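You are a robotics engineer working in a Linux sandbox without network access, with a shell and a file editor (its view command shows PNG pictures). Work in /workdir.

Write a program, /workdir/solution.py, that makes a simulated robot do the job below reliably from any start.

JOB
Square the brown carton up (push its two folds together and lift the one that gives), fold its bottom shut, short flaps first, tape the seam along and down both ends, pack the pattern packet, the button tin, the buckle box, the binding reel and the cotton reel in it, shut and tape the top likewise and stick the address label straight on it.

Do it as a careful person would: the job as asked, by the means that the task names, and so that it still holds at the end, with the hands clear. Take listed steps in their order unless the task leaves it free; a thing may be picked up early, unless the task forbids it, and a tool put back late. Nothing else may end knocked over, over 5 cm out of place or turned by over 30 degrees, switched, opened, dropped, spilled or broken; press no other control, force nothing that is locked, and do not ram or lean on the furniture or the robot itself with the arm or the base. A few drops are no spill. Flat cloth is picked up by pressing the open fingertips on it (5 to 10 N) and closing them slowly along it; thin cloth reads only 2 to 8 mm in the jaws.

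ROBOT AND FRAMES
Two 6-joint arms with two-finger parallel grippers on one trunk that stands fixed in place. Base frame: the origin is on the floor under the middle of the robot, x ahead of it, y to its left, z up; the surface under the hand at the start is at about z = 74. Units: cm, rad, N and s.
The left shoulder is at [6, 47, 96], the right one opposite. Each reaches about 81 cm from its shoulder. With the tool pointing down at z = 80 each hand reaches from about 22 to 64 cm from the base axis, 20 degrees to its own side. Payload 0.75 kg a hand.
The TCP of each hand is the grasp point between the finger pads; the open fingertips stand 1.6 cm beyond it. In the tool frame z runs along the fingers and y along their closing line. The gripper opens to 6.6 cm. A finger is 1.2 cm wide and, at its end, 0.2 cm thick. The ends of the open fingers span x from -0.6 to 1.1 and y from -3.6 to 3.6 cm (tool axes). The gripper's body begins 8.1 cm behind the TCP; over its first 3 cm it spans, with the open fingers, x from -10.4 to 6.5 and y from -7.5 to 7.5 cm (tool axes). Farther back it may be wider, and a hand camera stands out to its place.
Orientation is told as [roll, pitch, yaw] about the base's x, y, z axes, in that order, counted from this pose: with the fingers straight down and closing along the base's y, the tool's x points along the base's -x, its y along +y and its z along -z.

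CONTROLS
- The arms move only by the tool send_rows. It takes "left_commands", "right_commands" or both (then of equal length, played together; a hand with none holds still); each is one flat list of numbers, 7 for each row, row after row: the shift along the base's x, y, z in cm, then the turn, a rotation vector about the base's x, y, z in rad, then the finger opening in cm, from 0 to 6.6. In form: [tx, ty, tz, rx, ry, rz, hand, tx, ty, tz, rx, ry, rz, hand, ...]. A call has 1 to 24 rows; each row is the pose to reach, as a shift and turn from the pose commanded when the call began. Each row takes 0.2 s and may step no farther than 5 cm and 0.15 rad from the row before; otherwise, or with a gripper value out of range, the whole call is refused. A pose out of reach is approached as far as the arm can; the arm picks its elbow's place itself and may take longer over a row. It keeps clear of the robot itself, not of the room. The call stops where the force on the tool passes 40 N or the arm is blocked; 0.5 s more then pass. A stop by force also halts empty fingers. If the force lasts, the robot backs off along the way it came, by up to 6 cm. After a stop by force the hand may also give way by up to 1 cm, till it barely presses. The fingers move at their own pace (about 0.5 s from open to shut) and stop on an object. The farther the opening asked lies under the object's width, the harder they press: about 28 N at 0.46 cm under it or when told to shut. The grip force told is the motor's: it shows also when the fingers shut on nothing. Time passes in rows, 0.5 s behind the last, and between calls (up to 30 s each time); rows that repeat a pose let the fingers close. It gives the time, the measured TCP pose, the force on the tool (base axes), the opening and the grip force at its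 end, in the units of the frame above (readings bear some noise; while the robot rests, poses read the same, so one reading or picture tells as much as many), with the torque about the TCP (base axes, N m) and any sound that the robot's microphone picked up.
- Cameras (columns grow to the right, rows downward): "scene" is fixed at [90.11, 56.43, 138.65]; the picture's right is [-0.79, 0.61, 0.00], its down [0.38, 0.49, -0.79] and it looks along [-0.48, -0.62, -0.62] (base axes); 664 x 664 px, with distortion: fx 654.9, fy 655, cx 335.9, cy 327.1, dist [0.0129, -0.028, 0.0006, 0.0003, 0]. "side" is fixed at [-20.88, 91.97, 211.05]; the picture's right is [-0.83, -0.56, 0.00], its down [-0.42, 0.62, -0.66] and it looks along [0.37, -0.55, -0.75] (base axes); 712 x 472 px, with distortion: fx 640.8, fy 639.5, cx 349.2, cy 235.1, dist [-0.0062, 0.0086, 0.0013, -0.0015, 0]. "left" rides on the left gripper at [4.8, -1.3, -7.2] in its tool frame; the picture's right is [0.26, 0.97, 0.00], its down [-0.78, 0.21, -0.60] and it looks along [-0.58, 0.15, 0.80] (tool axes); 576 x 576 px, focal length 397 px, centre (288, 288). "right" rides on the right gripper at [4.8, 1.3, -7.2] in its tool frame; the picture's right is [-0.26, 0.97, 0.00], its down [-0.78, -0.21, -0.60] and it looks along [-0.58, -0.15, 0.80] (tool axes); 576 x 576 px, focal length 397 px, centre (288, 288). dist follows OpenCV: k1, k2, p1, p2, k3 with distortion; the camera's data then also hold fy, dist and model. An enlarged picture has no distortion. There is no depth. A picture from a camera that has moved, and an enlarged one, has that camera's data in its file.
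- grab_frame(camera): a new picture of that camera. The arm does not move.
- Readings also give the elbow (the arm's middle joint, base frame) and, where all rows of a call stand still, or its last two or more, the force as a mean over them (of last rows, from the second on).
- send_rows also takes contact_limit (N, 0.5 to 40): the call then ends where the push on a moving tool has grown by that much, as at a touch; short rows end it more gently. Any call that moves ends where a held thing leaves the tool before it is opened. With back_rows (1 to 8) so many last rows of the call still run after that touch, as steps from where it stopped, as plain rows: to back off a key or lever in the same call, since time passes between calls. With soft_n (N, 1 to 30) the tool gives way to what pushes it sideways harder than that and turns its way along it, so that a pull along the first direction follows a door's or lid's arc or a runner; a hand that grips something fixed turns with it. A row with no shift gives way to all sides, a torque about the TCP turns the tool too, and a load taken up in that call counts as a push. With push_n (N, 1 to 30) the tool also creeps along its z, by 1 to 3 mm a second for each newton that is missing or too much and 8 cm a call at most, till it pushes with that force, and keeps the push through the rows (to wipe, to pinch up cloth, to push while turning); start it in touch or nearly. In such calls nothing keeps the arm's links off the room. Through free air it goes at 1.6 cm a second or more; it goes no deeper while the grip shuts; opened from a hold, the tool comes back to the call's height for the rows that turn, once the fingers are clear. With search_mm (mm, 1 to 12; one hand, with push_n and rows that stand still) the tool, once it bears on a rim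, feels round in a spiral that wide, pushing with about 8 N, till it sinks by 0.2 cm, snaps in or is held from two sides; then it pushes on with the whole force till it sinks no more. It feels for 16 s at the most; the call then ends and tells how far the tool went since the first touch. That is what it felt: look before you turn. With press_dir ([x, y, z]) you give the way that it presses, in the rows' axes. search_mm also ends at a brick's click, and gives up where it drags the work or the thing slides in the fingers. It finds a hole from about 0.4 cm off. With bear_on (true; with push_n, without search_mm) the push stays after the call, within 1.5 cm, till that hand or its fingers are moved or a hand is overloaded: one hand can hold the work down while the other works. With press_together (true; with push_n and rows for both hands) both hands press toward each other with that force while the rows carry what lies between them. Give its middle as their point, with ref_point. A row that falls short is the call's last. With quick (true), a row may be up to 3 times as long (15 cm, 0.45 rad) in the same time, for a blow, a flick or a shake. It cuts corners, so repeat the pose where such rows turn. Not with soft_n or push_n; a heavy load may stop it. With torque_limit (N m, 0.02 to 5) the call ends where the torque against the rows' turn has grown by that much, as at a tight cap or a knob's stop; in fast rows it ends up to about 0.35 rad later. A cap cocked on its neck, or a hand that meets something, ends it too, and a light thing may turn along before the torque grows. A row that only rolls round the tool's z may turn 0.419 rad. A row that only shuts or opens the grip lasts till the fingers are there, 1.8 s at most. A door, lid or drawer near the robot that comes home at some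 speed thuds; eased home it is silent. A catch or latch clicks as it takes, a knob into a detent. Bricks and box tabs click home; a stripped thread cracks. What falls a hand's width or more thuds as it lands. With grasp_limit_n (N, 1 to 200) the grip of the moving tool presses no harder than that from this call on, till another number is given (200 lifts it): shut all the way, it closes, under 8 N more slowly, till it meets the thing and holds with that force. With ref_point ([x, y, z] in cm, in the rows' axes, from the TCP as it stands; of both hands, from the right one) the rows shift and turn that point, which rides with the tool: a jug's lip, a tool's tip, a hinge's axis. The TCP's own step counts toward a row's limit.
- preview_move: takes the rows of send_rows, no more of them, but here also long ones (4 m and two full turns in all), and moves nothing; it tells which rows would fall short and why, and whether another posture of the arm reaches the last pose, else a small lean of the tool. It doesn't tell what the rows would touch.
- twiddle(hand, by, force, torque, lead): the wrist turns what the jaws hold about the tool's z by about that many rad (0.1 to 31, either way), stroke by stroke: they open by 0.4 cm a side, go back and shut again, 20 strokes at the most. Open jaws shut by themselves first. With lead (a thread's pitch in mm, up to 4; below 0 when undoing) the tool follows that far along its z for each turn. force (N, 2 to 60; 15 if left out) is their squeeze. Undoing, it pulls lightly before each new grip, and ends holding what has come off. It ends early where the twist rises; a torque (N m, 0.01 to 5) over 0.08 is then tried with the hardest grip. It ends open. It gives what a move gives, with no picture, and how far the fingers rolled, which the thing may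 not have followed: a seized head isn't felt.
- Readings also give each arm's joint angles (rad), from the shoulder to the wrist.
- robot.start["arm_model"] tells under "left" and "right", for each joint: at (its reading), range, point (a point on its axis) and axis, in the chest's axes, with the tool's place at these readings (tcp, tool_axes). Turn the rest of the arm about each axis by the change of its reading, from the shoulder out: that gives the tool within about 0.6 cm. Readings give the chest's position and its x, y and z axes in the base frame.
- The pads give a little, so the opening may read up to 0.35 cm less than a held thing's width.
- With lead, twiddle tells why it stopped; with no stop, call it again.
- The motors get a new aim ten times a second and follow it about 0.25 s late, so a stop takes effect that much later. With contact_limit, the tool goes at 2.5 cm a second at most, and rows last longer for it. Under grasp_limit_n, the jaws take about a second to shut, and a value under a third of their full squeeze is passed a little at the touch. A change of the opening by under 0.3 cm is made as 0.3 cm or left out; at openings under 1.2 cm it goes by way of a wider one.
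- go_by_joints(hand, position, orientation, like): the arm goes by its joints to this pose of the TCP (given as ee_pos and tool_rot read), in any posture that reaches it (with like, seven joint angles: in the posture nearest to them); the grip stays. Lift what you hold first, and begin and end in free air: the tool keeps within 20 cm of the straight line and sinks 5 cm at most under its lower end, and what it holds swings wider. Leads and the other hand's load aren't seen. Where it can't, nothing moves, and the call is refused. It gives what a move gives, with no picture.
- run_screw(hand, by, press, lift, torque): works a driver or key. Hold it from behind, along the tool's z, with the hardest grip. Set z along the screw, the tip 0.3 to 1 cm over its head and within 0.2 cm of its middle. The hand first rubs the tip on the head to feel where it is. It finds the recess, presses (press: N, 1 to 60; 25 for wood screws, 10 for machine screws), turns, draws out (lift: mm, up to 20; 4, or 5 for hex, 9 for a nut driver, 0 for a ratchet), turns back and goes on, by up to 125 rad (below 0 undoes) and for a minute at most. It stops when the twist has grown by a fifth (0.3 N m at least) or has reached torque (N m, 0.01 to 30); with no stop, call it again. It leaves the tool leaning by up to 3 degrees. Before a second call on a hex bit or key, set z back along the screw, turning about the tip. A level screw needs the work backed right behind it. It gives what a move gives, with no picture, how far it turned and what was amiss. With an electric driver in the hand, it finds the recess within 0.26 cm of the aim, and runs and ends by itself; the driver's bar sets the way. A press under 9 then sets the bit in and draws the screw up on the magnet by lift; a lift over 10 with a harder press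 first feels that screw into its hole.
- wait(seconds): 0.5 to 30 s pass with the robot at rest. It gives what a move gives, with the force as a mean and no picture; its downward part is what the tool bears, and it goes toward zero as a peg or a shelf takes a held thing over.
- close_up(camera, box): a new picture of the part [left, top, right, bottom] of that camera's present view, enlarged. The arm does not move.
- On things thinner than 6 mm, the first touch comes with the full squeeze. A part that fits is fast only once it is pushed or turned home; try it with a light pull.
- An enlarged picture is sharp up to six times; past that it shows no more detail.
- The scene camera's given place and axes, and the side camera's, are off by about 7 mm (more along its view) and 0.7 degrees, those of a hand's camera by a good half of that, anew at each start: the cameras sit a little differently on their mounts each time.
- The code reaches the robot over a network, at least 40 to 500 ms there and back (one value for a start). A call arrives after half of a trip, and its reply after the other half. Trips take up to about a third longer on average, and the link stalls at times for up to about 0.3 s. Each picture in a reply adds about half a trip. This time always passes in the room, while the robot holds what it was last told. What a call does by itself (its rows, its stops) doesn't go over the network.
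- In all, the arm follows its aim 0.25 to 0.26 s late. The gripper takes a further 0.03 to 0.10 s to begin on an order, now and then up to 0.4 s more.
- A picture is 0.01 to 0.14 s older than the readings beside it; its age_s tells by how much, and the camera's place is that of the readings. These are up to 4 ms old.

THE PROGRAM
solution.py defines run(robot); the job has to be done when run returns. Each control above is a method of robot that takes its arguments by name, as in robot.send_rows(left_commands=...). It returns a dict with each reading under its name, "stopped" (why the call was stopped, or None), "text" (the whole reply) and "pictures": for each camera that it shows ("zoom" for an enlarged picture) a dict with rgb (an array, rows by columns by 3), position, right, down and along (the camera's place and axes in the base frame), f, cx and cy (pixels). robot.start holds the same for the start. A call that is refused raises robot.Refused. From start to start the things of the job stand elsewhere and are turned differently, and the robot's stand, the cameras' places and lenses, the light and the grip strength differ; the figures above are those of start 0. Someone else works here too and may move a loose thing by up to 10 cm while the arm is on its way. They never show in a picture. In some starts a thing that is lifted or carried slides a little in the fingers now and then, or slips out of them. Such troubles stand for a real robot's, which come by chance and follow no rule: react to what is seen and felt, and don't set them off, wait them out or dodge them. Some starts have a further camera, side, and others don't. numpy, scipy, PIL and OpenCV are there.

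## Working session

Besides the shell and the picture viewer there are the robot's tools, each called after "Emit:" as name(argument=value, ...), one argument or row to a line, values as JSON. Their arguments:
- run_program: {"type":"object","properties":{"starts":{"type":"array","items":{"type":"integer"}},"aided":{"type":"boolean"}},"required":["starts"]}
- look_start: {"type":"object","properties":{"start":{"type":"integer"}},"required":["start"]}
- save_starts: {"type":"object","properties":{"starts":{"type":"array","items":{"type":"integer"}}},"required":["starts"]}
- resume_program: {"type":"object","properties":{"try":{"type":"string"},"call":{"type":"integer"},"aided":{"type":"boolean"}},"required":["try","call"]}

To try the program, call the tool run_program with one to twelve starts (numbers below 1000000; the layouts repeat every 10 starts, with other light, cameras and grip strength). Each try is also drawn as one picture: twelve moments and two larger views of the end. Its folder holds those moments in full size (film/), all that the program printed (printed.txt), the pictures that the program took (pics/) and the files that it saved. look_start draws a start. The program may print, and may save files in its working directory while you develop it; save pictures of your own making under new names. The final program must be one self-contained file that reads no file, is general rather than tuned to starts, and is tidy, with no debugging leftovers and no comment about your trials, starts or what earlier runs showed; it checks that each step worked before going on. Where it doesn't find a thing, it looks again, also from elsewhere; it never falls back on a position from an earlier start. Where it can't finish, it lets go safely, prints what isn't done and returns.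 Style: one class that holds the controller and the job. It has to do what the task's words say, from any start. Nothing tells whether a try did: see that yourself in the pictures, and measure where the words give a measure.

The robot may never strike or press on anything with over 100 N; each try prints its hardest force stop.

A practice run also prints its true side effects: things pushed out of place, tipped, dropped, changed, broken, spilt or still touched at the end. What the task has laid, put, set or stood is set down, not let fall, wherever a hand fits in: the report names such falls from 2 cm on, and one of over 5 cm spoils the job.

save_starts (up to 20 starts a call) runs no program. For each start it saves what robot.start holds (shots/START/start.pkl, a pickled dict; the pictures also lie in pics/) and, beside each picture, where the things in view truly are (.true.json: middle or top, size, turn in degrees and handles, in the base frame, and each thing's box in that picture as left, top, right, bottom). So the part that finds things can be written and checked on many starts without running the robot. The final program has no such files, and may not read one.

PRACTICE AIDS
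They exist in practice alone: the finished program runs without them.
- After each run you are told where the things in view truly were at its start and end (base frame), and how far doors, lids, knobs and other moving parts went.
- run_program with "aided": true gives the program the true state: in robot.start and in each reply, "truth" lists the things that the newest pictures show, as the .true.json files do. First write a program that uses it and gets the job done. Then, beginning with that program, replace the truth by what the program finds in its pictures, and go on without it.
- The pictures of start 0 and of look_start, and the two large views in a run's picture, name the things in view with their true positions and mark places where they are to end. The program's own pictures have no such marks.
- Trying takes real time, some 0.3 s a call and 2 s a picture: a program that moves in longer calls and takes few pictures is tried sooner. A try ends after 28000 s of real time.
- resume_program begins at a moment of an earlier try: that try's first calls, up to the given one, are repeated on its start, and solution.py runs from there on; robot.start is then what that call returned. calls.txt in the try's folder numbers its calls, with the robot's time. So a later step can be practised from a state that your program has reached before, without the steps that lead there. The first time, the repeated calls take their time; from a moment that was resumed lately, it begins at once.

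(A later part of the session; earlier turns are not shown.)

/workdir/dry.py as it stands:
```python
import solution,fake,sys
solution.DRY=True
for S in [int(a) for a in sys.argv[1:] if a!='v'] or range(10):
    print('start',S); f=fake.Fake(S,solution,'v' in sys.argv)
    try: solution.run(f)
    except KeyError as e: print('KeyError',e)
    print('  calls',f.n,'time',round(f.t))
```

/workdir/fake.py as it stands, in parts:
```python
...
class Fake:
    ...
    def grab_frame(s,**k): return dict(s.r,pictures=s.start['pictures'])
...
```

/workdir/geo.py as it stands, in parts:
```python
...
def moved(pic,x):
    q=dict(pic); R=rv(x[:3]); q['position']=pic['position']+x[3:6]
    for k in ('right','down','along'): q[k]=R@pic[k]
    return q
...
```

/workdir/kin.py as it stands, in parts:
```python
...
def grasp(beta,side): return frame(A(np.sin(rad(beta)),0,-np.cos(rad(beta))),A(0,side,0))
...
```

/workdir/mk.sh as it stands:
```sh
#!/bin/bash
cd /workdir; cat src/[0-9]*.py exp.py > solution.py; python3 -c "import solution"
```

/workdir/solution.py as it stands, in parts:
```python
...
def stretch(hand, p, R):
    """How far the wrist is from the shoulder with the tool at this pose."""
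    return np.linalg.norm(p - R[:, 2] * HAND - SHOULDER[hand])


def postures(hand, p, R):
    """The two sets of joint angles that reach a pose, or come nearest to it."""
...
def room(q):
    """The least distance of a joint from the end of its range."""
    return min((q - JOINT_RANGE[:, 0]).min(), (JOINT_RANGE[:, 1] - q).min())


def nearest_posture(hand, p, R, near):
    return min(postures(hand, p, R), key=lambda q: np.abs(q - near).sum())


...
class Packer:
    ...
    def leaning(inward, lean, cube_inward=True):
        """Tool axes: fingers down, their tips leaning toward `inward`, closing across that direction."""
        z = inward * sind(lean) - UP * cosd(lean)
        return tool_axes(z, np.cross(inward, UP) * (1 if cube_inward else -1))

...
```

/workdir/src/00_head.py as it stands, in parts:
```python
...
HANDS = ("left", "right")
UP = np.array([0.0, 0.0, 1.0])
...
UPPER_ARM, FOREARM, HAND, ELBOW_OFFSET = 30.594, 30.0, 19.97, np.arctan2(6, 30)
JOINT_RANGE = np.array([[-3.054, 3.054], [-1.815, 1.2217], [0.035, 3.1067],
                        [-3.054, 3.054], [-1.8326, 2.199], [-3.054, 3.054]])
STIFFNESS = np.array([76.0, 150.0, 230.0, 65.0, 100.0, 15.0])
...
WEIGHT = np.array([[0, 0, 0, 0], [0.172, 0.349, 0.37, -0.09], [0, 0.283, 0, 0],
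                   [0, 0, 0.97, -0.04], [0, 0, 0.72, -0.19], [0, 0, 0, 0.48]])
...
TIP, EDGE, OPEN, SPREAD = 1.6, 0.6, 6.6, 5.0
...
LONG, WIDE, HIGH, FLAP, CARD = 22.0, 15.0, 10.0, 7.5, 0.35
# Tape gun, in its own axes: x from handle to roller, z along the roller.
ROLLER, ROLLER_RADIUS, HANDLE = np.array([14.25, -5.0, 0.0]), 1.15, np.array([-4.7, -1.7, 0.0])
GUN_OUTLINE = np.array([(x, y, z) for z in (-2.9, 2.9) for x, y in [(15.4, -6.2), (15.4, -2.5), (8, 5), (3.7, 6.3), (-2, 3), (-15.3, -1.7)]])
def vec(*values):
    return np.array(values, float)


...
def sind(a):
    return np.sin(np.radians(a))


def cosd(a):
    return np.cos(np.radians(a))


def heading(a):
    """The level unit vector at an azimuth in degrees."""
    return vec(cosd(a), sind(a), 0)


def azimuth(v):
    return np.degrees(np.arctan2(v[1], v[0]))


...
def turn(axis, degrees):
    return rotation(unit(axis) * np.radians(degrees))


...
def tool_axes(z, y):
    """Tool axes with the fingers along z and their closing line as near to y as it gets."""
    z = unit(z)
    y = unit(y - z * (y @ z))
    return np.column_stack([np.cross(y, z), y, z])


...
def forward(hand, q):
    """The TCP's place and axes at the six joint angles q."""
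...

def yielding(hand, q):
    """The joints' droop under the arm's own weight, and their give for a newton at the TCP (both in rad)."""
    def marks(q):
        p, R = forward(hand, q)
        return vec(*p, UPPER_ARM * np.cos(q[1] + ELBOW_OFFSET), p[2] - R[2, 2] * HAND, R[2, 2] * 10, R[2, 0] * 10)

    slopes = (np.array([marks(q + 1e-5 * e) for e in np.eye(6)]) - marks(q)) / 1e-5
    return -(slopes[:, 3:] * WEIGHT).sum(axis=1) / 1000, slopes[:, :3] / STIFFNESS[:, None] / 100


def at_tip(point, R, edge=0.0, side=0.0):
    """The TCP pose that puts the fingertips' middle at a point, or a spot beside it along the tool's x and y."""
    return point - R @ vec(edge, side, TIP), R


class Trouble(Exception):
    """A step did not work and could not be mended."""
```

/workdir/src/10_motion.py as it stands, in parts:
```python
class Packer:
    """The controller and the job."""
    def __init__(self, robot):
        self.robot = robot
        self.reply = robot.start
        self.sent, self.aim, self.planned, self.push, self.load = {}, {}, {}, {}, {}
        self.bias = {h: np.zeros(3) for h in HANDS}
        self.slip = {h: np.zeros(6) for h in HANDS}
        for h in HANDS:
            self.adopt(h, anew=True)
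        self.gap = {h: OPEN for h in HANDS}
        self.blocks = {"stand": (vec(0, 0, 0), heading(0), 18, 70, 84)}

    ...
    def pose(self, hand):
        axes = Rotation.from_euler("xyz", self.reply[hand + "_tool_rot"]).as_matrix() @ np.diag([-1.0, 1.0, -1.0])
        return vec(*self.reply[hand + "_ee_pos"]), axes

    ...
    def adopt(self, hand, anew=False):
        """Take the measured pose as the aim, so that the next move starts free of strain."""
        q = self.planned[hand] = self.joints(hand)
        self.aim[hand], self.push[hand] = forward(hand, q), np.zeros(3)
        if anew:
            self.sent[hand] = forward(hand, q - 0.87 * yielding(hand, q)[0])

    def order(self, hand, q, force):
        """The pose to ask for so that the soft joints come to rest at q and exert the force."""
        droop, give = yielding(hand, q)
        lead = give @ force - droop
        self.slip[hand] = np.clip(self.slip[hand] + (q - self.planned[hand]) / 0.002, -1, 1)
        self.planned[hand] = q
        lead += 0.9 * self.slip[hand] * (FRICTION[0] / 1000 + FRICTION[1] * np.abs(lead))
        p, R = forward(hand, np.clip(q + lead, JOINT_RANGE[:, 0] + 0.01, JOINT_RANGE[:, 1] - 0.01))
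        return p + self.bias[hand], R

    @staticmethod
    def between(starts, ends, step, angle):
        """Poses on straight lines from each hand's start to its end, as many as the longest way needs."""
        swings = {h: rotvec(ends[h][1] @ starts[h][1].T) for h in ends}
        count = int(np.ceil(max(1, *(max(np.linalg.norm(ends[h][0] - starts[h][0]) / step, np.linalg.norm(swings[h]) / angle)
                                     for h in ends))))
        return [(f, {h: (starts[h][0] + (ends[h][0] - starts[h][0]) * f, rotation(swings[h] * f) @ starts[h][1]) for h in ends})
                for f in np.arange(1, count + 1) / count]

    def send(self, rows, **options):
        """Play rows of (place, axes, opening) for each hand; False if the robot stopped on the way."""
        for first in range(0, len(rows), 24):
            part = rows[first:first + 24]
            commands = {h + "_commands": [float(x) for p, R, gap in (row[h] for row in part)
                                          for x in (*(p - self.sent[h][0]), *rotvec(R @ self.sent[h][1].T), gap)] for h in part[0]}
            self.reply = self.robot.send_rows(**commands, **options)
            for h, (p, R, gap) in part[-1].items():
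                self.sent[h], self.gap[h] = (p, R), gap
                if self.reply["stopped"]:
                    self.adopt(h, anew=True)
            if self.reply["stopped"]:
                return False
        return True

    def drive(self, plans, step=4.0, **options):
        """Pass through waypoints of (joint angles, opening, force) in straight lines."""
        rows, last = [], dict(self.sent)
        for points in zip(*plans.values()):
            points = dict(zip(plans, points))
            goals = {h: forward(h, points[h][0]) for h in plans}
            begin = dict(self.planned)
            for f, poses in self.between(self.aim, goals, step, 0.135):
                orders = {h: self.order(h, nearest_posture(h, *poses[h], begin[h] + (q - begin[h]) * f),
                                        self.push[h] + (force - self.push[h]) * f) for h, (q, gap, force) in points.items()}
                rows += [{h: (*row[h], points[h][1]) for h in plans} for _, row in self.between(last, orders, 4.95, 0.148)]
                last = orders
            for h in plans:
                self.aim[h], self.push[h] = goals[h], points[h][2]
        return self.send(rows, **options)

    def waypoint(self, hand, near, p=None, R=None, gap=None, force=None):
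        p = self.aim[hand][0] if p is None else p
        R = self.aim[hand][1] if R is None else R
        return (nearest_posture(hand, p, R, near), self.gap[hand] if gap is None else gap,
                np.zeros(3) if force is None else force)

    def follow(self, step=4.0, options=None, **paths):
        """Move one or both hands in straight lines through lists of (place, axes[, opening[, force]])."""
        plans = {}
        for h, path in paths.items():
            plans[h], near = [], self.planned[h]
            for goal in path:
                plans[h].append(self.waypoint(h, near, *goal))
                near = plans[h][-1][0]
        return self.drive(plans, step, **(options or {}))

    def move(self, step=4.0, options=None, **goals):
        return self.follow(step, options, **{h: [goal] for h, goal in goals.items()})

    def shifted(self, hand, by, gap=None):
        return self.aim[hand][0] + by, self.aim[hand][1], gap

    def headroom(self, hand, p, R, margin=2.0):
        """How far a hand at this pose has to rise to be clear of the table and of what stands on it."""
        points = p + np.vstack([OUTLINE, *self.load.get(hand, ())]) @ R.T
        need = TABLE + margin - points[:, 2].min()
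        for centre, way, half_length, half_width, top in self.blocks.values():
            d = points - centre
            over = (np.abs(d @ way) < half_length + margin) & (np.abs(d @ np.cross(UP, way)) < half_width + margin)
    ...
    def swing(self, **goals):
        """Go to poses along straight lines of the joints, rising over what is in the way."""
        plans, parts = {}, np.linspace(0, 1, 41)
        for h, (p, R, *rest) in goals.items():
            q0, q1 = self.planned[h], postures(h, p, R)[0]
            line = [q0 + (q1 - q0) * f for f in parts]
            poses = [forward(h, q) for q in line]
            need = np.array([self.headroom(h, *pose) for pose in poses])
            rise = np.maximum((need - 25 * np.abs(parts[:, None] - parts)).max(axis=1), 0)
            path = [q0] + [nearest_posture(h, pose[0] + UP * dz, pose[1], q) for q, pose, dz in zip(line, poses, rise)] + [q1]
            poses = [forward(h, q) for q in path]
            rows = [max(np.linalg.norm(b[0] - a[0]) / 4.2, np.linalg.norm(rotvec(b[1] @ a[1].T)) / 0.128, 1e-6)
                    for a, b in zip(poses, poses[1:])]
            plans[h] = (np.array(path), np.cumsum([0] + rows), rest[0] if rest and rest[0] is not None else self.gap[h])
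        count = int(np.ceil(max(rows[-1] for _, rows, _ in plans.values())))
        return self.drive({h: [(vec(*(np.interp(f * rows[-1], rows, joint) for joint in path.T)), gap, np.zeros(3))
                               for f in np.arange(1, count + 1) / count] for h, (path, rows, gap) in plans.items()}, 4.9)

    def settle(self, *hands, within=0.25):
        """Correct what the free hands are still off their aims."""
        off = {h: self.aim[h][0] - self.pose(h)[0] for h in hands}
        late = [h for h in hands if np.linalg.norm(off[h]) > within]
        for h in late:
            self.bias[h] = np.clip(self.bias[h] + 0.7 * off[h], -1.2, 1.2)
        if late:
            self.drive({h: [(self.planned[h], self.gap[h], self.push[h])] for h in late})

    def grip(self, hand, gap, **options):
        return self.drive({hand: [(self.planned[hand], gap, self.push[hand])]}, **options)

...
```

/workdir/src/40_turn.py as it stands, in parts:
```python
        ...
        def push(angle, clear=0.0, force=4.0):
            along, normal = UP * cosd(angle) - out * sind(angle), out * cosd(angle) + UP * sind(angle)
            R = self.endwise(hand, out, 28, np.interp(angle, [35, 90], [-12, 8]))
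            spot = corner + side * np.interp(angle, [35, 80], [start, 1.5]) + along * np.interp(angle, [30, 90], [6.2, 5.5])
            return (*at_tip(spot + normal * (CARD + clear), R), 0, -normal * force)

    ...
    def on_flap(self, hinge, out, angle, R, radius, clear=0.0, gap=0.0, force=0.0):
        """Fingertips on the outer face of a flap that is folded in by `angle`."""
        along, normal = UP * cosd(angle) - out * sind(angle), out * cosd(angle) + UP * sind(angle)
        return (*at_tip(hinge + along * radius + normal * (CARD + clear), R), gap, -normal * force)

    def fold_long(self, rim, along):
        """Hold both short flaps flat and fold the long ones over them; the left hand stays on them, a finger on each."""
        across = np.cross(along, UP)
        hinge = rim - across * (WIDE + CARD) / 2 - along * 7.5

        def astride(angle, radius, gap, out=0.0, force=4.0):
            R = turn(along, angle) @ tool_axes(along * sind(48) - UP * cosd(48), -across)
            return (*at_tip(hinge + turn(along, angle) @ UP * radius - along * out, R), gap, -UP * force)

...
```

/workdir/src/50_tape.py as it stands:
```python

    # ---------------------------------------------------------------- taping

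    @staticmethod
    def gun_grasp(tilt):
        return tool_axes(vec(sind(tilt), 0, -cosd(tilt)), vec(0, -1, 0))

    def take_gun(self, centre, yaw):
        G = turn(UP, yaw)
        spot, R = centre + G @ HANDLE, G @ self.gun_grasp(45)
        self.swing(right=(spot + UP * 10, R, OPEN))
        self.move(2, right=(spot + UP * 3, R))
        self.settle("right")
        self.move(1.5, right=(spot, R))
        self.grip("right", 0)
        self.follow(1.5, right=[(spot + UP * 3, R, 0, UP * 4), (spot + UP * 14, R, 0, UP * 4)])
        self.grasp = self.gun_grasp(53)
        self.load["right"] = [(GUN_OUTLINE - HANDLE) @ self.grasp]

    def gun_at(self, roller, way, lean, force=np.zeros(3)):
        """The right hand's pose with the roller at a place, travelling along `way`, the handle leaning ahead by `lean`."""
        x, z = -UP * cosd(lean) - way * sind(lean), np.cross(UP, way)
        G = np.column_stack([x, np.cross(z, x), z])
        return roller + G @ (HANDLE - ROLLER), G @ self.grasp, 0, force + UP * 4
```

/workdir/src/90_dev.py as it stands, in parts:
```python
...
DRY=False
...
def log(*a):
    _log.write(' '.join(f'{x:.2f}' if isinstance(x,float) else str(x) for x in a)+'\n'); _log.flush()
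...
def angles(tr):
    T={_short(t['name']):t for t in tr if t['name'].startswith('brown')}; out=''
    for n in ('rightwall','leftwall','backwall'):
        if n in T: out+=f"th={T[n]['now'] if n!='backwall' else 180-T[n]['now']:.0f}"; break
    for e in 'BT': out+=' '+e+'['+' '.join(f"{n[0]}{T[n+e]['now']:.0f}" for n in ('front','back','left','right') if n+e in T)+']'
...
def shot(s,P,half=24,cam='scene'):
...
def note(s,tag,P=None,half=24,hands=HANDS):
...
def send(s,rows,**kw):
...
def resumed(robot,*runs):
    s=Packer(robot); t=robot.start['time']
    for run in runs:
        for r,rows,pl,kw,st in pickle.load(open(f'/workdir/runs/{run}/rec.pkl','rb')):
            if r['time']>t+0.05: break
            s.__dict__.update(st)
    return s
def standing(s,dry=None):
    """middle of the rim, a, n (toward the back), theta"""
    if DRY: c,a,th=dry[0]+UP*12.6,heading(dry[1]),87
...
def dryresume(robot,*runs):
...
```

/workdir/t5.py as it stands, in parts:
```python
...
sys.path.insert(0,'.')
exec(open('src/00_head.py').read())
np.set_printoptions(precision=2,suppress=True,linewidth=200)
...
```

```bash
cd /workdir && cp src/40_turn.py old/40_turn_v2.py && python3 - <<'E'
import re
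p='src/00_head.py'; s=open(p).read()
a=s.index('def yielding'); b=s.index('def at_tip')
s=s[:a]+'''def yielding(hand, q):
    """The joints' droop under the arm's own weight, and their give for a force and a torque (N, N cm) at the TCP, in rad."""
    def marks(q):
        p, R = forward(hand, q)
        spin = R @ axes.T
        return vec(*p, spin[2, 1], spin[0, 2], spin[1, 0],
                   UPPER_ARM * np.cos(q[1] + ELBOW_OFFSET), p[2] - R[2, 2] * HAND, R[2, 2] * 10, R[2, 0] * 10)

    axes = forward(hand, q)[1]
    slopes = (np.array([marks(q + 1e-5 * e) for e in np.eye(6)]) - marks(q)) / 1e-5
    return -(slopes[:, 6:] * WEIGHT).sum(axis=1) / 1000, slopes[:, :6] / STIFFNESS[:, None] / 100


def wrench(force, lever=np.zeros(3)):
    """A force that acts at `lever` from the TCP, with its torque."""
    return vec(*force, *np.cross(lever, force))


'''+s[b:]
s=s.replace("np.array([-4.7, -1.7, 0.0])","np.array([-5.2, -1.7, 0.0])")
s=s.replace("        self.bias = {h: np.zeros(3) for h in HANDS}\n","")
open(p,'w').write(s)
p='src/10_motion.py'; s=open(p).read()
s=s.replace("self.aim[hand], self.push[hand] = forward(hand, q), np.zeros(3)","self.aim[hand], self.push[hand] = forward(hand, q), np.zeros(6)")
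s=s.replace("""        p, R = forward(hand, np.clip(q + lead, JOINT_RANGE[:, 0] + 0.01, JOINT_RANGE[:, 1] - 0.01))
        return p + self.bias[hand], R""","""        return forward(hand, np.clip(q + lead, JOINT_RANGE[:, 0] + 0.01, JOINT_RANGE[:, 1] - 0.01))""")
s=s.replace("np.zeros(3) if force is None else force)","np.zeros(6) if force is None else np.pad(force, (0, 6 - len(force))))")
s=s.replace("for joint in path.T)), gap, np.zeros(3))","for joint in path.T)), gap, np.zeros(6))")
s=s.replace("""            self.bias[h] = np.clip(self.bias[h] + 0.7 * off[h], -1.2, 1.2)
""","""            self.sent[h] = (self.sent[h][0] - off[h] * np.interp(np.linalg.norm(off[h]), [0.4, 1.2], [0.7, 1]), self.sent[h][1])
""")
s+='''
    def bear(self, hand, force):
        """Press down on what lies under the fingertips, and go on doing so until the hand is moved."""
        self.send([{hand: (*self.sent[hand], self.gap[hand])}] * 6, push_n=force, press_dir=[0, 0, -1], bear_on=True)
'''
open(p,'w').write(s)
p='src/40_turn.py'; s=open(p).read()
a=s.index('    def fold_long')
s=s[:a]+'''    @staticmethod
    def astride(rim, along, angle, radius, gap, out=0.0, force=4.0):
        """The left hand astride the far long flap from its left end, with the flap folded in by `angle`."""
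        across, roll = np.cross(along, UP), turn(along, -angle)
        R = roll @ tool_axes(-along * sind(48) - UP * cosd(48), across)
        return (*at_tip(rim + across * (WIDE + CARD) / 2 + along * (7.5 + out) + roll @ UP * radius, R), gap, -UP * force)

    def start_long(self, rim, along):
        """Hold both short flaps flat and fold the far long flap half over them; the left hand keeps it there."""
        across = np.cross(along, UP)

        def press(height, force=0.0):
            R = tool_axes(along * sind(38) - UP * cosd(38), -across)
            return (*at_tip(rim - along * (6.5 + max(height - 3, 0)) - across * 2.5 + UP * height, R), 0, -UP * force)

        def astride(*args):
            return self.astride(rim, along, *args)

        self.swing(right=press(9)[:3], left=astride(0, 7, 3.2, 7)[:3])
        self.move(2, right=press(3), left=astride(0, 4, 3.2, 0, 0))
        self.move(1.2, right=press(-0.3, 4), left=astride(0, 0.0, 3.2, 0, 6))
        self.note("flat", rim, 18)
        self.follow(1.5, left=[astride(a, a / 27, 3.2, 0, 6) for a in (11, 22, 33)] + [astride(33, 1.6, gap) for gap in (1.5, 0, 0)]
                    + [astride(a, 1.6, 0) for a in (40, 46)])
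        self.note("46", rim, 18)
        self.follow(right=[press(3), press(10)])

    def turn_by_flap(self, rim, along, place, yaw):
        self.follow(2, left=[self.astride(rim + (place - rim) * f, heading(azimuth(along) + (yaw - azimuth(along)) * f), 46, 1.6, 0, 0, 3)
                             for f in np.linspace(0.1, 1, 10)])
        self.note("turned", place, 18)

    def fold_long(self, rim, along):
        """Fold both long flaps flat; the left hand stays on them, a finger on each."""
        across = np.cross(along, UP)
        R = tool_axes(-along * sind(35) - UP * cosd(35), across)

        def near(angle, clear=0.0, force=3.0):
            return self.on_flap(rim - across * WIDE / 2 - along * 3, -across, angle, self.leaning(across, 20, cube_inward=False),
                                np.interp(angle, [40, 90], [5.8, 4.6]), clear, force=force)

        def far(angle, clear=0.0, force=3.0):
            return self.on_flap(rim + across * WIDE / 2 + along * 5, across, angle, R, np.interp(angle, [40, 90], [6, 5.2]), clear, force=force)

        p, axes, gap, _ = near(0, 3, 0)
        self.swing(right=(p + UP * 3, axes, gap))
        self.follow(1.2, right=[(p, axes)] + [near(a) for a in (0, 15, 30)] + [near(a, 0, 5) for a in (45, 60, 75, 90)] + [near(90, 0, 8)])
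        self.note("near90", rim, 18)
        self.follow(1.5, left=[self.astride(rim, along, *step) for step in ((46, 2, 0, 0, 0), (35, 2, 0, 0, 0), (35, 2.5, 2, 0, 0), (30, 5, 2, 7, 0))])
        self.note("off", rim, 18)
        p, axes, gap, _ = far(10, 3, 0)
        self.follow(left=[(p + along * 8 + UP * 2, axes, 0), (p, axes)])
        self.follow(1.2, left=[far(a) for a in (15, 30, 45)] + [far(a, 0, 5) for a in (60, 75, 90)] + [far(90, 0, 9)])
        self.note("far90", rim, 18)
        p, _, _, force = far(90, 0, 9)
        tip = p + R[:, 2] * TIP
        self.follow(1.0, left=[(*at_tip(tip, turn(along, roll) @ R, 0, gap / 2), gap, force * more)
                               for roll, gap, more in ((14, 0, 1), (14, 1.5, 1), (14, 3, 1), (14, 4.6, 1), (7, 4.6, 1.2), (0, 4.6, 1.4))])
        self.move(right=self.shifted("right", UP * 6 - across * 8))
        self.note("held", rim, 18)
'''
open(p,'w').write(s)
p='src/50_tape.py'; s=open(p).read()
s=s.replace("self.gun_grasp(53)","self.gun_grasp(50)")
s=s.replace("return roller + G @ (HANDLE - ROLLER), G @ self.grasp, 0, force + UP * 4","return roller + G @ (HANDLE - ROLLER), G @ self.grasp, 0, wrench(force, G @ (ROLLER - HANDLE)) + wrench(UP * 4, G @ (vec(3, 0, 0) - HANDLE))")
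open(p,'w').write(s)
p='src/90_dev.py'; s=open(p).read()
s=s.replace("""            s.__dict__.update(st)
    return s""","""            s.__dict__.update(st)
    if 'bias' in s.__dict__:
        for h,b in s.__dict__.pop('bias').items(): s.sent[h]=(s.sent[h][0]-b,s.sent[h][1]); s.push[h]=np.pad(s.push[h],(0,3))
    return s""")
open(p,'w').write(s)
E
cat old/exp035.py 2>/dev/null || sed -n '/^def run/,$p' runs/035_start15/solution.py; ls runs/035_start15
```

```text
def run(robot):
    s=resumed(robot,'032_start15') if not DRY else dryresume(robot,'032_start15')
    spot=vec(40,-3,74); yaw=107
    s.note('r',spot+UP*14)
    c,a,n,th=standing(s,(vec(40.2,7.7,74),99)); p,R=s.aim['right']; c[2]=74
    s.follow(2,right=[(c+(spot-c)*f+turn(UP,(yaw-azimuth(a))*f)@(p-c)+UP*0.2,turn(UP,(yaw-azimuth(a))*f)@R) for f in np.linspace(0,1,6)])
    s.grip('right',3.2); s.move(right=s.shifted('right',UP*6-heading(yaw)*3)); s.note('rel',spot+UP*14)
    c,a,n,th=standing(s,(spot,yaw)); s.blocks['carton']=(c,a,10,6,97.2)
    s.fold_long(c,a)
calls.txt
film
film.png
log.txt
pics
printed.txt
rec.pkl
solution.py
```

```bash
cd /workdir && cat >> src/50_tape.py <<'E'

    def roller(self, pose):
        return pose[0] + pose[1] @ self.grasp.T @ (ROLLER - HANDLE)

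    def tape(self, top, way):
        """Roll the tape up the right end, along the seam and down the left end of the shut face whose middle is `top`."""
        across, half, miss = np.cross(way, UP), LONG / 2 + CARD, np.zeros(3)

        def on(a, z, facing, lean, force=0.0, clear=0.0):
            normal = UP * cosd(facing) + way * sind(facing)
            return self.gun_at(top + way * a + UP * z + normal * (ROLLER_RADIUS + clear) + miss, way, lean, -normal * force)

        def roll(normal, *stops):
            self.follow(1.0, right=[on(*stop) for stop in stops])
            miss[:] += normal * np.clip((self.roller(self.pose("right")) - self.roller(self.aim["right"])) @ normal, -1.2, 1.2)
            self.rolled(top, way, miss)

        self.swing(right=on(-half, 3, -90, -10, 0, 4)[:3])
        self.move(right=on(-half, 2, -90, -10, 0, 2))
        self.settle("right")
        self.rolled(top, way, miss, "left")
        self.bear("left", 20)
        roll(-way, (-half, -5.5, -90, -10, 0, 2), (-half, -5.5, -90, -10, 5))
        roll(-way, (-half, -4, -90, -10, 5))
        roll(UP, (-half, 0, -90, -10, 5), (-half, 0, -60, -8, 6), (-half, 0, -30, -4, 7), (-half, 0, 0, 0, 8), (1.5 - half, 0, 0, 3, 9))
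        roll(UP, (-7, 0, 0, 8, 9))
        roll(UP, (-3, 0, 0, 10, 9))
        self.move(left=self.shifted("left", UP * 6))
        self.settle("left")
        spot, R = top + across * 6 + way * 4, self.leaning(-across, 32)
        self.follow(left=[(*at_tip(spot + UP * 5, R), OPEN), at_tip(spot + UP * 0.8, R)])
        self.bear("left", 20)
        roll(UP, (3, 0, 0, 30, 9))
        roll(UP, (half - 2.5, 0, 0, 50, 9))
        roll(way, (half, 0, 0, 55, 8), (half + 0.5, 0, 30, 55, 6), (half + 0.5, 0, 60, 55, 5), (half, 0, 90, 55, 5), (half, -2, 90, 55, 5))
        roll(way, (half, -5.5, 90, 55, 5))
        roll(0 * UP, (half, -5.5, 90, 40, 4))
        roll(0 * UP, (half, -5.5, 90, 25, 2))
        roll(0 * UP, (half, -5.5, 90, 25, 0, 4), (half, 3, 90, 25, 0, 5))
        roll(0 * UP, (half - 6, 8, 90, 25, 0, 2))
E
cat >> src/90_dev.py <<'E'
def rolled(s,top,way,miss,cam=None):
    r=s.roller(s.pose('right')); d=r-top; ac=np.cross(way,UP)
    if cam and not DRY: s.robot.grab_frame(camera=cam)
    if not DRY: shot(s,top+way*np.clip(d@way,-8,8),14)
    log('  roller',vec(d@way,d@ac,d[2]),'miss',vec(miss@way,miss@ac,miss[2]),'F',vec(*s.reply['right_wrist_force']).round(),angles(s.reply.get('truth',[])))
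Packer.rolled=rolled
E
cat > exp.py <<'E'
def run(robot):
    s=resumed(robot,'032_start15') if not DRY else dryresume(robot,'032_start15')
    spot=vec(40,-3,74); yaw=100
    s.note('r',spot+UP*14)
    c,a,n,th=standing(s,(vec(40.2,7.7,74),99)); p,R=s.aim['right']; c[2]=74
    s.follow(2,right=[(c+(spot-c)*f+turn(UP,(yaw-azimuth(a))*f)@(p-c)+UP*0.2,turn(UP,(yaw-azimuth(a))*f)@R) for f in np.linspace(0,1,6)])
    s.grip('right',3.2); s.move(right=s.shifted('right',UP*6-heading(yaw)*3)); s.note('rel',spot+UP*14)
    c,a,n,th=standing(s,(spot,yaw)); s.blocks['carton']=(c,a,10,6,97.2)
    s.start_long(c,a)
    spot=vec(42,-4,91.7); s.turn_by_flap(c,a,spot,145)
    c,a,n,th=standing(s,(vec(42,-4,74),145)); s.blocks['carton']=(c,a,10,6,97.2); log(c,azimuth(a))
    s.fold_long(c,a)
    c,a,n,th=standing(s,(vec(42,-4,74),145)); s.blocks['carton']=(c,a,11.4,7.9,92); log(c,azimuth(a))
    s.take_gun(vec(48.3,-27.5,77.8),10); s.note('gun',vec(48,-27,85))
    s.tape(c+UP*0.25,a)
E
./mk.sh && python3 dry.py 15
```

```text
start 15
  call 7 start_long:463  l: w45.4 room0.50 q4 0.15 jump2.20 q=[0.82, 0.32, 1.96, -0.04, -0.23, -0.92]
  call 9 turn_by_flap:469  l: w43.9 room0.76 q4 0.26 jump0.44 q=[1.23, 0.46, 1.72, 1.8, -1.01, -2.07]
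  call 15 fold_long:497  l: w48.4 room0.01 q4 0.49 jump0.17 q=[1.09, 0.49, 1.49, 2.72, -0.7, -2.41]
  call 17 take_gun:511  r: w43.7 room0.74 q4 0.27 jump0.11 q=[0.55, 0.07, 2.37, -1.83, 0.27, -1.04]
  call 22 take_gun:516  r: w29.8 room0.53 q4 0.27 jump0.20 q=[0.55, -0.05, 2.31, -1.3, 0.28, -1.58]
  call 23 tape:542  r: w60.3 room0.36 q4 0.32 jump0.12 q=[0.34, 0.71, 0.39, 0.51, 1.49, -0.45]
  call 24 tape:543  r: w60.3 room0.35 q4 1.46 jump0.04 q=[0.38, 0.7, 0.38, 0.49, 1.46, -0.43]
  call 25 tape:544  r: w59.5 room0.54 q4 1.35 jump0.19 q=[0.37, 0.64, 0.58, 0.51, 1.35, -0.5]
  call 34 tape:555  l: w57.4 room-0.09 q4 0.81 jump6.18 q=[0.67, 0.76, 0.97, -2.57, -1.39, -1.61]
  calls 43 time 103
```

```bash
cd /workdir && cat > reach.py <<'E'
from solution import *
def margins(hand,poses,branch=0):
    q=postures(hand,*poses[0][:2])[branch]; Q=[];W=[]
    for P in poses:
        q0=q; q=nearest_posture(hand,P[0],P[1],q); Q.append(q); W.append(stretch(hand,P[0],P[1]))
    Q=np.array(Q); return max(W),min(room(q) for q in Q),np.abs(Q[:,4]).min(),(np.abs(np.diff(Q,axis=0)).max() if len(Q)>1 else 0)
def ok(m): return min((59-m[0])/10,m[1]-0.12,m[2]-0.33,0.6-m[3])
def best(hand,poses): return max((margins(hand,poses,b) for b in (0,1)),key=ok)
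class S(Packer):
    def __init__(s): s.grasp=s.gun_grasp(50)
s=S()
E
cat > t16.py <<'E'
from reach import *
def st(rim,along,side,angle,lean=48):
    across,roll=np.cross(along,UP)*side,turn(along,-angle*side)
    R=roll@tool_axes(-along*sind(lean)-UP*cosd(lean),across*side)
    return at_tip(rim+across*7.67+along*7.5+roll@UP*1,R)
for x,y in ((40,-3),(42,-4),(41,-7),(44,0),(40,4),(44,6)):
  print(x,y)
  for yaw in (80,90,100,110,120,130,140,150):
    rim=vec(x,y,91.7); a=heading(yaw); c=np.cross(a,UP)
    o=f'{yaw:4d}'
    for side in (1,-1):
        m=margins('left',[st(rim,a,side,k) for k in range(0,47,3)]); o+=' | w%.0f r%.2f q%.2f'%m[:3]
    for side in (1,-1):
        m=margins('right',[at_tip(rim-a*6.5-c*2.5*side,tool_axes(a*sind(38)-UP*cosd(38),-c))]); o+=' | P w%.0f r%.2f q%.2f'%m[:3]
    top=rim+UP*.25
    m1=margins('right',[s.gun_at(top-a*12.5+UP*z,a,-10) for z in (-5,1)]); m2=margins('right',[s.gun_at(top+a*12.5+UP*z,a,55) for z in (1,-5)])
    o+=' | T w%.1f w%.1f q%.2f'%(m1[0],m2[0],m2[2])
    print(o)
E
python3 t16.py
```

```text
40 -3
  80 | w55 r0.16 q0.47 | w50 r0.58 q0.84 | P w40 r1.02 q0.61 | P w43 r0.93 q0.70 | T w43.1 w91.4 q2.18
  90 | w51 r-0.01 q0.30 | w46 r0.69 q0.62 | P w42 r0.96 q0.78 | P w46 r0.84 q0.87 | T w43.3 w87.9 q2.09
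 100 | w47 r0.09 q0.15 | w43 r0.78 q0.40 | P w44 r0.88 q0.95 | P w49 r0.74 q1.04 | T w44.5 w83.9 q2.00
 110 | w43 r0.88 q0.02 | w40 r0.85 q0.20 | P w47 r0.79 q1.12 | P w52 r0.63 q1.22 | T w46.5 w79.3 q1.91
 120 | w40 r0.92 q0.09 | w39 r0.90 q0.13 | P w51 r0.68 q1.29 | P w55 r0.49 q1.41 | T w49.3 w74.1 q1.81
 130 | w38 r0.89 q0.13 | w41 r0.92 q0.08 | P w54 r0.55 q1.47 | P w59 r0.31 q1.63 | T w52.5 w68.5 q1.72
 140 | w40 r0.84 q0.23 | w44 r0.86 q0.03 | P w57 r0.40 q1.68 | P w62 r0.10 q1.87 | T w56.1 w62.6 q1.62
 150 | w43 r0.77 q0.44 | w47 r0.22 q0.17 | P w61 r0.11 q1.99 | P w65 r0.09 q1.96 | T w59.8 w56.3 q1.34
42 -4
  80 | w57 r0.26 q0.47 | w52 r0.50 q0.87 | P w41 r0.99 q0.65 | P w44 r0.90 q0.74 | T w43.4 w91.1 q2.15
  90 | w53 r-0.02 q0.29 | w48 r0.62 q0.65 | P w43 r0.93 q0.82 | P w47 r0.81 q0.91 | T w43.9 w87.5 q2.06
 100 | w49 r-0.08 q0.14 | w45 r0.72 q0.44 | P w45 r0.85 q0.99 | P w50 r0.70 q1.08 | T w45.2 w83.3 q1.97
 110 | w45 r0.81 q0.01 | w42 r0.80 q0.23 | P w48 r0.75 q1.16 | P w53 r0.58 q1.27 | T w47.4 w78.5 q1.88
 120 | w42 r0.87 q0.11 | w40 r0.85 q0.16 | P w52 r0.64 q1.34 | P w57 r0.43 q1.47 | T w50.3 w73.3 q1.79
 130 | w40 r0.85 q0.16 | w42 r0.87 q0.12 | P w55 r0.50 q1.53 | P w60 r0.21 q1.73 | T w53.6 w67.6 q1.69
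 140 | w42 r0.80 q0.23 | w45 r0.47 q0.01 | P w58 r0.33 q1.75 | P w63 r0.10 q1.89 | T w57.3 w61.5 q1.55
 150 | w45 r0.73 q0.43 | w49 r0.34 q0.13 | P w62 r0.11 q2.00 | P w66 r0.09 q1.97 | T w61.0 w55.2 q1.30
41 -7
  80 | w58 r0.32 q0.42 | w53 r0.47 q0.83 | P w38 r1.07 q0.65 | P w42 r0.97 q0.74 | T w41.4 w88.0 q2.16
  90 | w54 r-0.01 q0.23 | w49 r0.60 q0.61 | P w40 r1.00 q0.82 | P w44 r0.88 q0.91 | T w41.9 w84.4 q2.07
 100 | w50 r0.50 q0.08 | w46 r0.69 q0.40 | P w43 r0.92 q0.99 | P w48 r0.78 q1.07 | T w43.4 w80.2 q1.98
 110 | w46 r0.78 q0.07 | w43 r0.76 q0.22 | P w46 r0.82 q1.15 | P w51 r0.66 q1.24 | T w45.7 w75.5 q1.89
 120 | w44 r0.82 q0.16 | w42 r0.81 q0.19 | P w50 r0.71 q1.32 | P w54 r0.54 q1.42 | T w48.6 w70.3 q1.80
 130 | w42 r0.79 q0.18 | w45 r0.82 q0.13 | P w53 r0.59 q1.49 | P w58 r0.38 q1.62 | T w51.9 w64.7 q1.71
 140 | w44 r0.74 q0.29 | w48 r0.67 q0.01 | P w56 r0.45 q1.68 | P w61 r0.11 q1.92 | T w55.5 w58.7 q1.49
 150 | w47 r0.65 q0.49 | w51 r0.30 q0.14 | P w59 r0.26 q1.91 | P w64 r0.10 q2.00 | T w59.3 w52.5 q1.29
44 0
  80 | w57 r0.24 q0.55 | w52 r0.51 q0.94 | P w44 r0.88 q0.67 | P w48 r0.78 q0.77 | T w46.6 w95.4 q2.15
  90 | w53 r0.02 q0.38 | w48 r0.64 q0.73 | P w47 r0.81 q0.84 | P w50 r0.68 q0.94 | T w47.0 w91.8 q2.05
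 100 | w48 r0.08 q0.22 | w44 r0.74 q0.51 | P w49 r0.73 q1.02 | P w54 r0.57 q1.13 | T w48.3 w87.5 q1.96
 110 | w45 r0.62 q0.07 | w41 r0.82 q0.29 | P w52 r0.62 q1.20 | P w57 r0.42 q1.34 | T w50.4 w82.7 q1.86
 120 | w42 r0.92 q0.06 | w39 r0.88 q0.13 | P w55 r0.49 q1.40 | P w60 r0.16 q1.64 | T w53.2 w77.3 q1.76
 130 | w39 r0.91 q0.12 | w40 r0.92 q0.11 | P w59 r0.31 q1.64 | P w64 r0.10 q1.77 | T w56.6 w71.5 q1.66
 140 | w39 r0.87 q0.15 | w42 r0.85 q0.03 | P w62 r0.10 q1.88 | P w67 r0.09 q1.86 | T w60.2 w65.3 q1.56
 150 | w42 r0.81 q0.34 | w45 r0.24 q0.10 | P w65 r0.09 q1.97 | P w70 r0.08 q1.94 | T w64.1 w58.8 q1.32
40 4
  80 | w52 r0.04 q0.59 | w47 r0.67 q0.92 | P w44 r0.88 q0.60 | P w47 r0.79 q0.69 | T w47.5 w97.9 q2.19
  90 | w47 r-0.01 q0.43 | w43 r0.79 q0.71 | P w46 r0.82 q0.76 | P w50 r0.71 q0.86 | T w47.3 w94.6 q2.10
 100 | w43 r0.01 q0.28 | w39 r0.88 q0.49 | P w48 r0.75 q0.93 | P w53 r0.60 q1.05 | T w48.1 w90.6 q2.00
 110 | w39 r-0.00 q0.13 | w36 r0.88 q0.25 | P w51 r0.65 q1.12 | P w56 r0.47 q1.25 | T w49.8 w86.0 q1.91
 120 | w36 r0.87 q0.02 | w33 r0.91 q0.06 | P w54 r0.53 q1.31 | P w59 r0.27 q1.50 | T w52.3 w80.9 q1.81
 130 | w34 r0.89 q0.06 | w34 r0.88 q0.04 | P w58 r0.37 q1.53 | P w63 r0.10 q1.72 | T w55.4 w75.3 q1.71
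 140 | w34 r0.89 q0.11 | w37 r0.05 q0.05 | P w61 r0.11 q1.83 | P w66 r0.09 q1.81 | T w58.9 w69.2 q1.60
 150 | w37 r0.89 q0.33 | w41 r-0.06 q0.18 | P w65 r0.10 q1.92 | P w69 r0.08 q1.89 | T w62.7 w62.9 q1.50
44 6
  80 | w54 r0.13 q0.65 | w49 r0.58 q1.01 | P w48 r0.75 q0.69 | P w51 r0.66 q0.79 | T w50.4 w101.0 q2.16
  90 | w50 r-0.04 q0.49 | w45 r0.71 q0.81 | P w50 r0.69 q0.85 | P w54 r0.56 q0.97 | T w50.4 w97.4 q2.06
 100 | w46 r-0.01 q0.33 | w41 r0.82 q0.59 | P w53 r0.60 q1.03 | P w57 r0.42 q1.18 | T w51.4 w93.2 q1.97
 110 | w42 r0.07 q0.18 | w38 r0.90 q0.36 | P w56 r0.49 q1.23 | P w60 r0.17 q1.47 | T w53.3 w88.4 q1.87
 120 | w39 r0.50 q0.06 | w35 r0.93 q0.14 | P w59 r0.31 q1.47 | P w64 r0.10 q1.62 | T w56.0 w83.1 q1.76
 130 | w36 r0.92 q0.04 | w35 r0.94 q0.07 | P w62 r0.10 q1.73 | P w67 r0.09 q1.71 | T w59.2 w77.3 q1.66
 140 | w34 r0.95 q0.08 | w37 r0.91 q0.03 | P w66 r0.09 q1.83 | P w70 r0.08 q1.81 | T w62.8 w71.0 q1.55
 150 | w36 r0.92 q0.23 | w40 r0.42 q0.11 | P w69 r0.08 q1.92 | P w73 r0.07 q1.89 | T w66.6 w64.5 q1.44
```

```bash
cd /workdir && cat > t16.py <<'E'
from reach import *
def st(rim,along,side,angle,lean=48):
    across,roll=np.cross(along,UP)*side,turn(along,-angle*side)
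    R=roll@tool_axes(-along*sind(lean)-UP*cosd(lean),across*side)
    return at_tip(rim+across*7.67+along*7.5+roll@UP*1,R)
f=lambda m:' w%.1f r%.2f q%.2f |'%m[:3]
for z in (91.7,84.45):
 for x,y in ((39,-6),(39,-4),(40,-5)):
  for yaw in (142,147,152):
    rim=vec(x,y,z); a=heading(yaw); c=np.cross(a,UP)
    o=f'{z} {x} {y} {yaw:4d}'
    o+=' S'+f(margins('left',[st(rim,a,1,k) for k in range(0,47,3)]))
    o+=' P'+f(margins('right',[at_tip(rim-a*6.5-c*2.5,tool_axes(a*sind(38)-UP*cosd(38),-c))]))
    for lean in (35,20): o+=' F'+f(margins('left',[at_tip(rim+a*5+c*k,tool_axes(-a*sind(lean)-UP*cosd(lean),c)) for k in (9,5,0)]))
    for cube in (True,False): o+=' H'+f(margins('left',[at_tip(rim+a*4+c*6,s.leaning(-c,35,cube))]))
    top=rim+UP*.25
    m1=margins('right',[s.gun_at(top-a*12.5+UP*z,a,-10) for z in (-5,1)]); m2=margins('right',[s.gun_at(top+a*12.5+UP*z,a,55) for z in (1,-5)])
    o+=' T w%.1f w%.1f'%(m1[0],m2[0])
    print(o)
rim=vec(39,-5,91.7); a=heading(147); c=np.cross(a,UP)
np.set_printoptions(precision=2)
for P in (st(rim,a,1,0),st(rim,a,1,46),at_tip(rim+a*5,tool_axes(-a*sind(35)-UP*cosd(35),c)),at_tip(rim+a*4+c*6,s.leaning(-c,35,True)),at_tip(rim+a*4+c*6,s.leaning(-c,35,False))): print(*postures('left',*P))
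E
python3 t16.py
```

```text
91.7 39 -6  142 S w43.4 r0.76 q0.33 | P w55.6 r0.48 q1.66 | F w48.4 r0.77 q0.56 | F w53.4 r0.64 q0.97 | H w56.3 r0.46 q1.42 | H w56.3 r0.46 q1.42 | T w55.0 w58.6
91.7 39 -6  147 S w44.9 r0.72 q0.43 | P w57.3 r0.40 q1.76 | F w49.1 r0.74 q0.60 | F w53.9 r0.62 q0.97 | H w54.8 r0.53 q1.32 | H w54.8 r0.53 q1.32 | T w56.9 w55.5
91.7 39 -6  152 S w46.5 r0.68 q0.54 | P w58.8 r0.31 q1.87 | F w50.0 r0.71 q0.65 | F w54.5 r0.59 q0.98 | H w53.4 r0.59 q1.23 | H w53.4 r0.59 q1.23 | T w58.7 w52.4
91.7 39 -4  142 S w41.5 r0.81 q0.30 | P w56.6 r0.43 q1.67 | F w46.6 r0.82 q0.53 | F w51.7 r0.70 q0.93 | H w55.1 r0.52 q1.40 | H w55.1 r0.52 q1.40 | T w55.7 w60.5
91.7 39 -4  147 S w43.0 r0.77 q0.40 | P w58.3 r0.34 q1.78 | F w47.4 r0.80 q0.57 | F w52.2 r0.69 q0.93 | H w53.5 r0.58 q1.30 | H w53.5 r0.58 q1.30 | T w57.5 w57.4
91.7 39 -4  152 S w44.6 r0.73 q0.51 | P w59.9 r0.22 q1.92 | F w48.2 r0.77 q0.62 | F w52.8 r0.66 q0.95 | H w52.1 r0.64 q1.21 | H w52.1 r0.64 q1.21 | T w59.4 w54.2
91.7 40 -5  142 S w42.8 r0.78 q0.30 | P w57.0 r0.42 q1.70 | F w47.9 r0.78 q0.55 | F w53.0 r0.65 q0.96 | H w56.4 r0.46 q1.44 | H w56.4 r0.46 q1.44 | T w56.1 w59.5
91.7 40 -5  147 S w44.2 r0.74 q0.40 | P w58.6 r0.32 q1.81 | F w48.6 r0.76 q0.59 | F w53.5 r0.64 q0.96 | H w54.9 r0.53 q1.34 | H w54.9 r0.53 q1.34 | T w58.0 w56.3
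91.7 40 -5  152 S w45.8 r0.70 q0.51 | P w60.2 r0.18 q1.97 | F w49.5 r0.73 q0.64 | F w54.0 r0.61 q0.97 | H w53.4 r0.59 q1.24 | H w53.4 r0.59 q1.24 | T w59.9 w53.2
84.45 39 -6  142 S w42.9 r0.61 q0.28 | P w54.4 r0.40 q1.51 | F w46.9 r0.66 q0.38 | F w51.7 r0.56 q0.77 | H w55.1 r0.39 q1.28 | H w55.1 r0.39 q1.28 | T w51.3 w56.6
84.45 39 -6  147 S w44.4 r0.57 q0.38 | P w56.1 r0.33 q1.61 | F w47.7 r0.63 q0.43 | F w52.2 r0.54 q0.78 | H w53.5 r0.45 q1.18 | H w53.5 r0.45 q1.18 | T w53.3 w53.4
84.45 39 -6  152 S w46.1 r0.53 q0.48 | P w57.7 r0.25 q1.71 | F w48.6 r0.61 q0.49 | F w52.8 r0.52 q0.79 | H w52.0 r0.50 q1.08 | H w52.0 r0.50 q1.08 | T w55.3 w50.1
84.45 39 -4  142 S w41.0 r0.65 q0.26 | P w55.5 r0.36 q1.53 | F w45.1 r0.71 q0.34 | F w50.0 r0.62 q0.73 | H w53.8 r0.44 q1.25 | H w53.8 r0.44 q1.25 | T w52.1 w58.5
84.45 39 -4  147 S w42.5 r0.62 q0.36 | P w57.1 r0.28 q1.63 | F w45.9 r0.69 q0.39 | F w50.5 r0.60 q0.74 | H w52.2 r0.49 q1.16 | H w52.2 r0.49 q1.16 | T w54.0 w55.3
84.45 39 -4  152 S w44.1 r0.58 q0.46 | P w58.8 r0.19 q1.75 | F w46.7 r0.66 q0.45 | F w51.0 r0.58 q0.75 | H w50.7 r0.54 q1.07 | H w50.7 r0.54 q1.07 | T w56.0 w52.1
84.45 40 -5  142 S w42.3 r0.62 q0.25 | P w55.8 r0.34 q1.55 | F w46.4 r0.67 q0.36 | F w51.3 r0.57 q0.76 | H w55.2 r0.38 q1.29 | H w55.2 r0.38 q1.29 | T w52.5 w57.5
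84.45 40 -5  147 S w43.7 r0.59 q0.35 | P w57.5 r0.26 q1.66 | F w47.2 r0.65 q0.41 | F w51.8 r0.56 q0.77 | H w53.6 r0.44 q1.19 | H w53.6 r0.44 q1.19 | T w54.5 w54.2
84.45 40 -5  152 S w45.4 r0.55 q0.45 | P w59.1 r0.16 q1.78 | F w48.0 r0.62 q0.47 | F w52.4 r0.54 q0.78 | H w52.1 r0.50 q1.10 | H w52.1 r0.50 q1.10 | T w56.5 w51.0
[ 1.08  0.22  1.95 -1.09  0.42  1.41] [ 1.08  0.22  1.95  2.05 -0.42 -1.73]
[ 1.31  0.48  1.71 -1.29  1.09  1.11] [ 1.31  0.48  1.71  1.85 -1.09 -2.03]
[ 1.16  0.45  1.5  -0.5   0.73  0.88] [ 1.16  0.45  1.5   2.65 -0.73 -2.26]
[0.71 0.66 1.13 0.63 1.31 1.56] [ 0.71  0.66  1.13 -2.51 -1.31 -1.59]
[ 0.71  0.66  1.13  0.63  1.31 -1.59] [ 0.71  0.66  1.13 -2.51 -1.31  1.56]
```

```bash
cd /workdir && python3 - <<'E'
p='src/40_turn.py'; s=open(p).read()
a=s.index('    def turn_by_flap'); b=s.index('    def fold_long')
s=s[:a]+s[b:]
open(p,'w').write(s)
E
cat > exp.py <<'E'
def run(robot):
    s=resumed(robot,'032_start15') if not DRY else dryresume(robot,'032_start15')
    spot=vec(39,-5,74); yaw=146
    s.note('r',spot+UP*14)
    c,a,n,th=standing(s,(vec(40.2,7.7,74),99)); p,R=s.aim['right']; c[2]=74
    s.follow(2,right=[(c+(spot-c)*f+turn(UP,(yaw-azimuth(a))*f)@(p-c)+UP*0.2,turn(UP,(yaw-azimuth(a))*f)@R) for f in np.linspace(0,1,10)])
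    s.grip('right',3.2); s.move(right=s.shifted('right',UP*6-heading(yaw)*3)); s.note('rel',spot+UP*14)
    c,a,n,th=standing(s,(spot,yaw)); s.blocks['carton']=(c,a,10,6,97.2); log(c,azimuth(a))
    s.start_long(c,a)
    c,a,n,th=standing(s,(spot,yaw)); log(c,azimuth(a))
    s.fold_long(c,a)
    c,a,n,th=standing(s,(spot,yaw)); s.blocks['carton']=(c,a,11.4,7.9,92); log(c,azimuth(a))
    s.take_gun(vec(48.3,-27.5,77.8),10); s.note('gun',vec(48,-27,85))
    s.tape(c+UP*0.25,a)
E
./mk.sh && python3 dry.py 15
```

```text
start 15
  call 4 start_long:459  r: w60.5 room0.07 q4 1.78 jump0.09 q=[0.44, 0.95, 0.3, 0.68, 2.13, -1.8]
  call 5 start_long:460  r: w59.9 room0.18 q4 1.82 jump0.21 q=[0.55, 0.78, 0.77, 0.62, 1.82, -1.94]
  call 8 start_long:466  r: w60.5 room0.05 q4 1.78 jump0.24 q=[0.43, 0.94, 0.3, 0.69, 2.15, -1.81]
  call 9 fold_long:481  r: w60.3 room0.12 q4 1.05 jump0.16 q=[0.79, -0.02, 1.74, 0.07, 1.05, -0.21]
  call 16 take_gun:506  r: w41.4 room0.74 q4 0.27 jump0.11 q=[0.55, 0.09, 2.37, -1.83, 0.27, -1.04]
  call 21 take_gun:511  r: w29.8 room0.53 q4 0.27 jump0.20 q=[0.55, -0.05, 2.31, -1.3, 0.28, -1.58]
  call 22 tape:537  r: w59.7 room0.52 q4 0.32 jump0.11 q=[0.34, 0.61, 0.55, 0.52, 1.45, -0.49]
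  calls 42 time 101
```

```bash
cd /workdir && sed -i 's/rim - along \* (6.5 + max(height - 3, 0)) - across \* 2.5/rim - along * 6.5 - across * 2.5/; s/R = tool_axes(along \* sind(38) - UP \* cosd(38), -across)/R = tool_axes(along * sind(34) - UP * cosd(34), -across)/; s/right=press(9)\[:3\]/right=press(8)[:3]/; s/press(3), press(10)/press(3), press(8.5)/' src/40_turn.py && sed -i 's/on(-half, 3, -90, -10, 0, 4)/on(-half, 2, -90, -10, 0, 3)/' src/50_tape.py && ./mk.sh && python3 dry.py 15
```

```text
start 15
  call 4 start_long:459  r: w59.6 room0.24 q4 1.77 jump0.07 q=[0.56, 0.81, 0.55, 0.59, 1.96, -1.81]
  call 8 start_long:466  r: w59.8 room0.22 q4 1.74 jump0.15 q=[0.56, 0.82, 0.52, 0.6, 1.98, -1.8]
  call 16 take_gun:506  r: w41.4 room0.74 q4 0.27 jump0.11 q=[0.55, 0.09, 2.37, -1.83, 0.27, -1.04]
  call 21 take_gun:511  r: w29.8 room0.53 q4 0.27 jump0.20 q=[0.55, -0.05, 2.31, -1.3, 0.28, -1.58]
  calls 42 time 101
```

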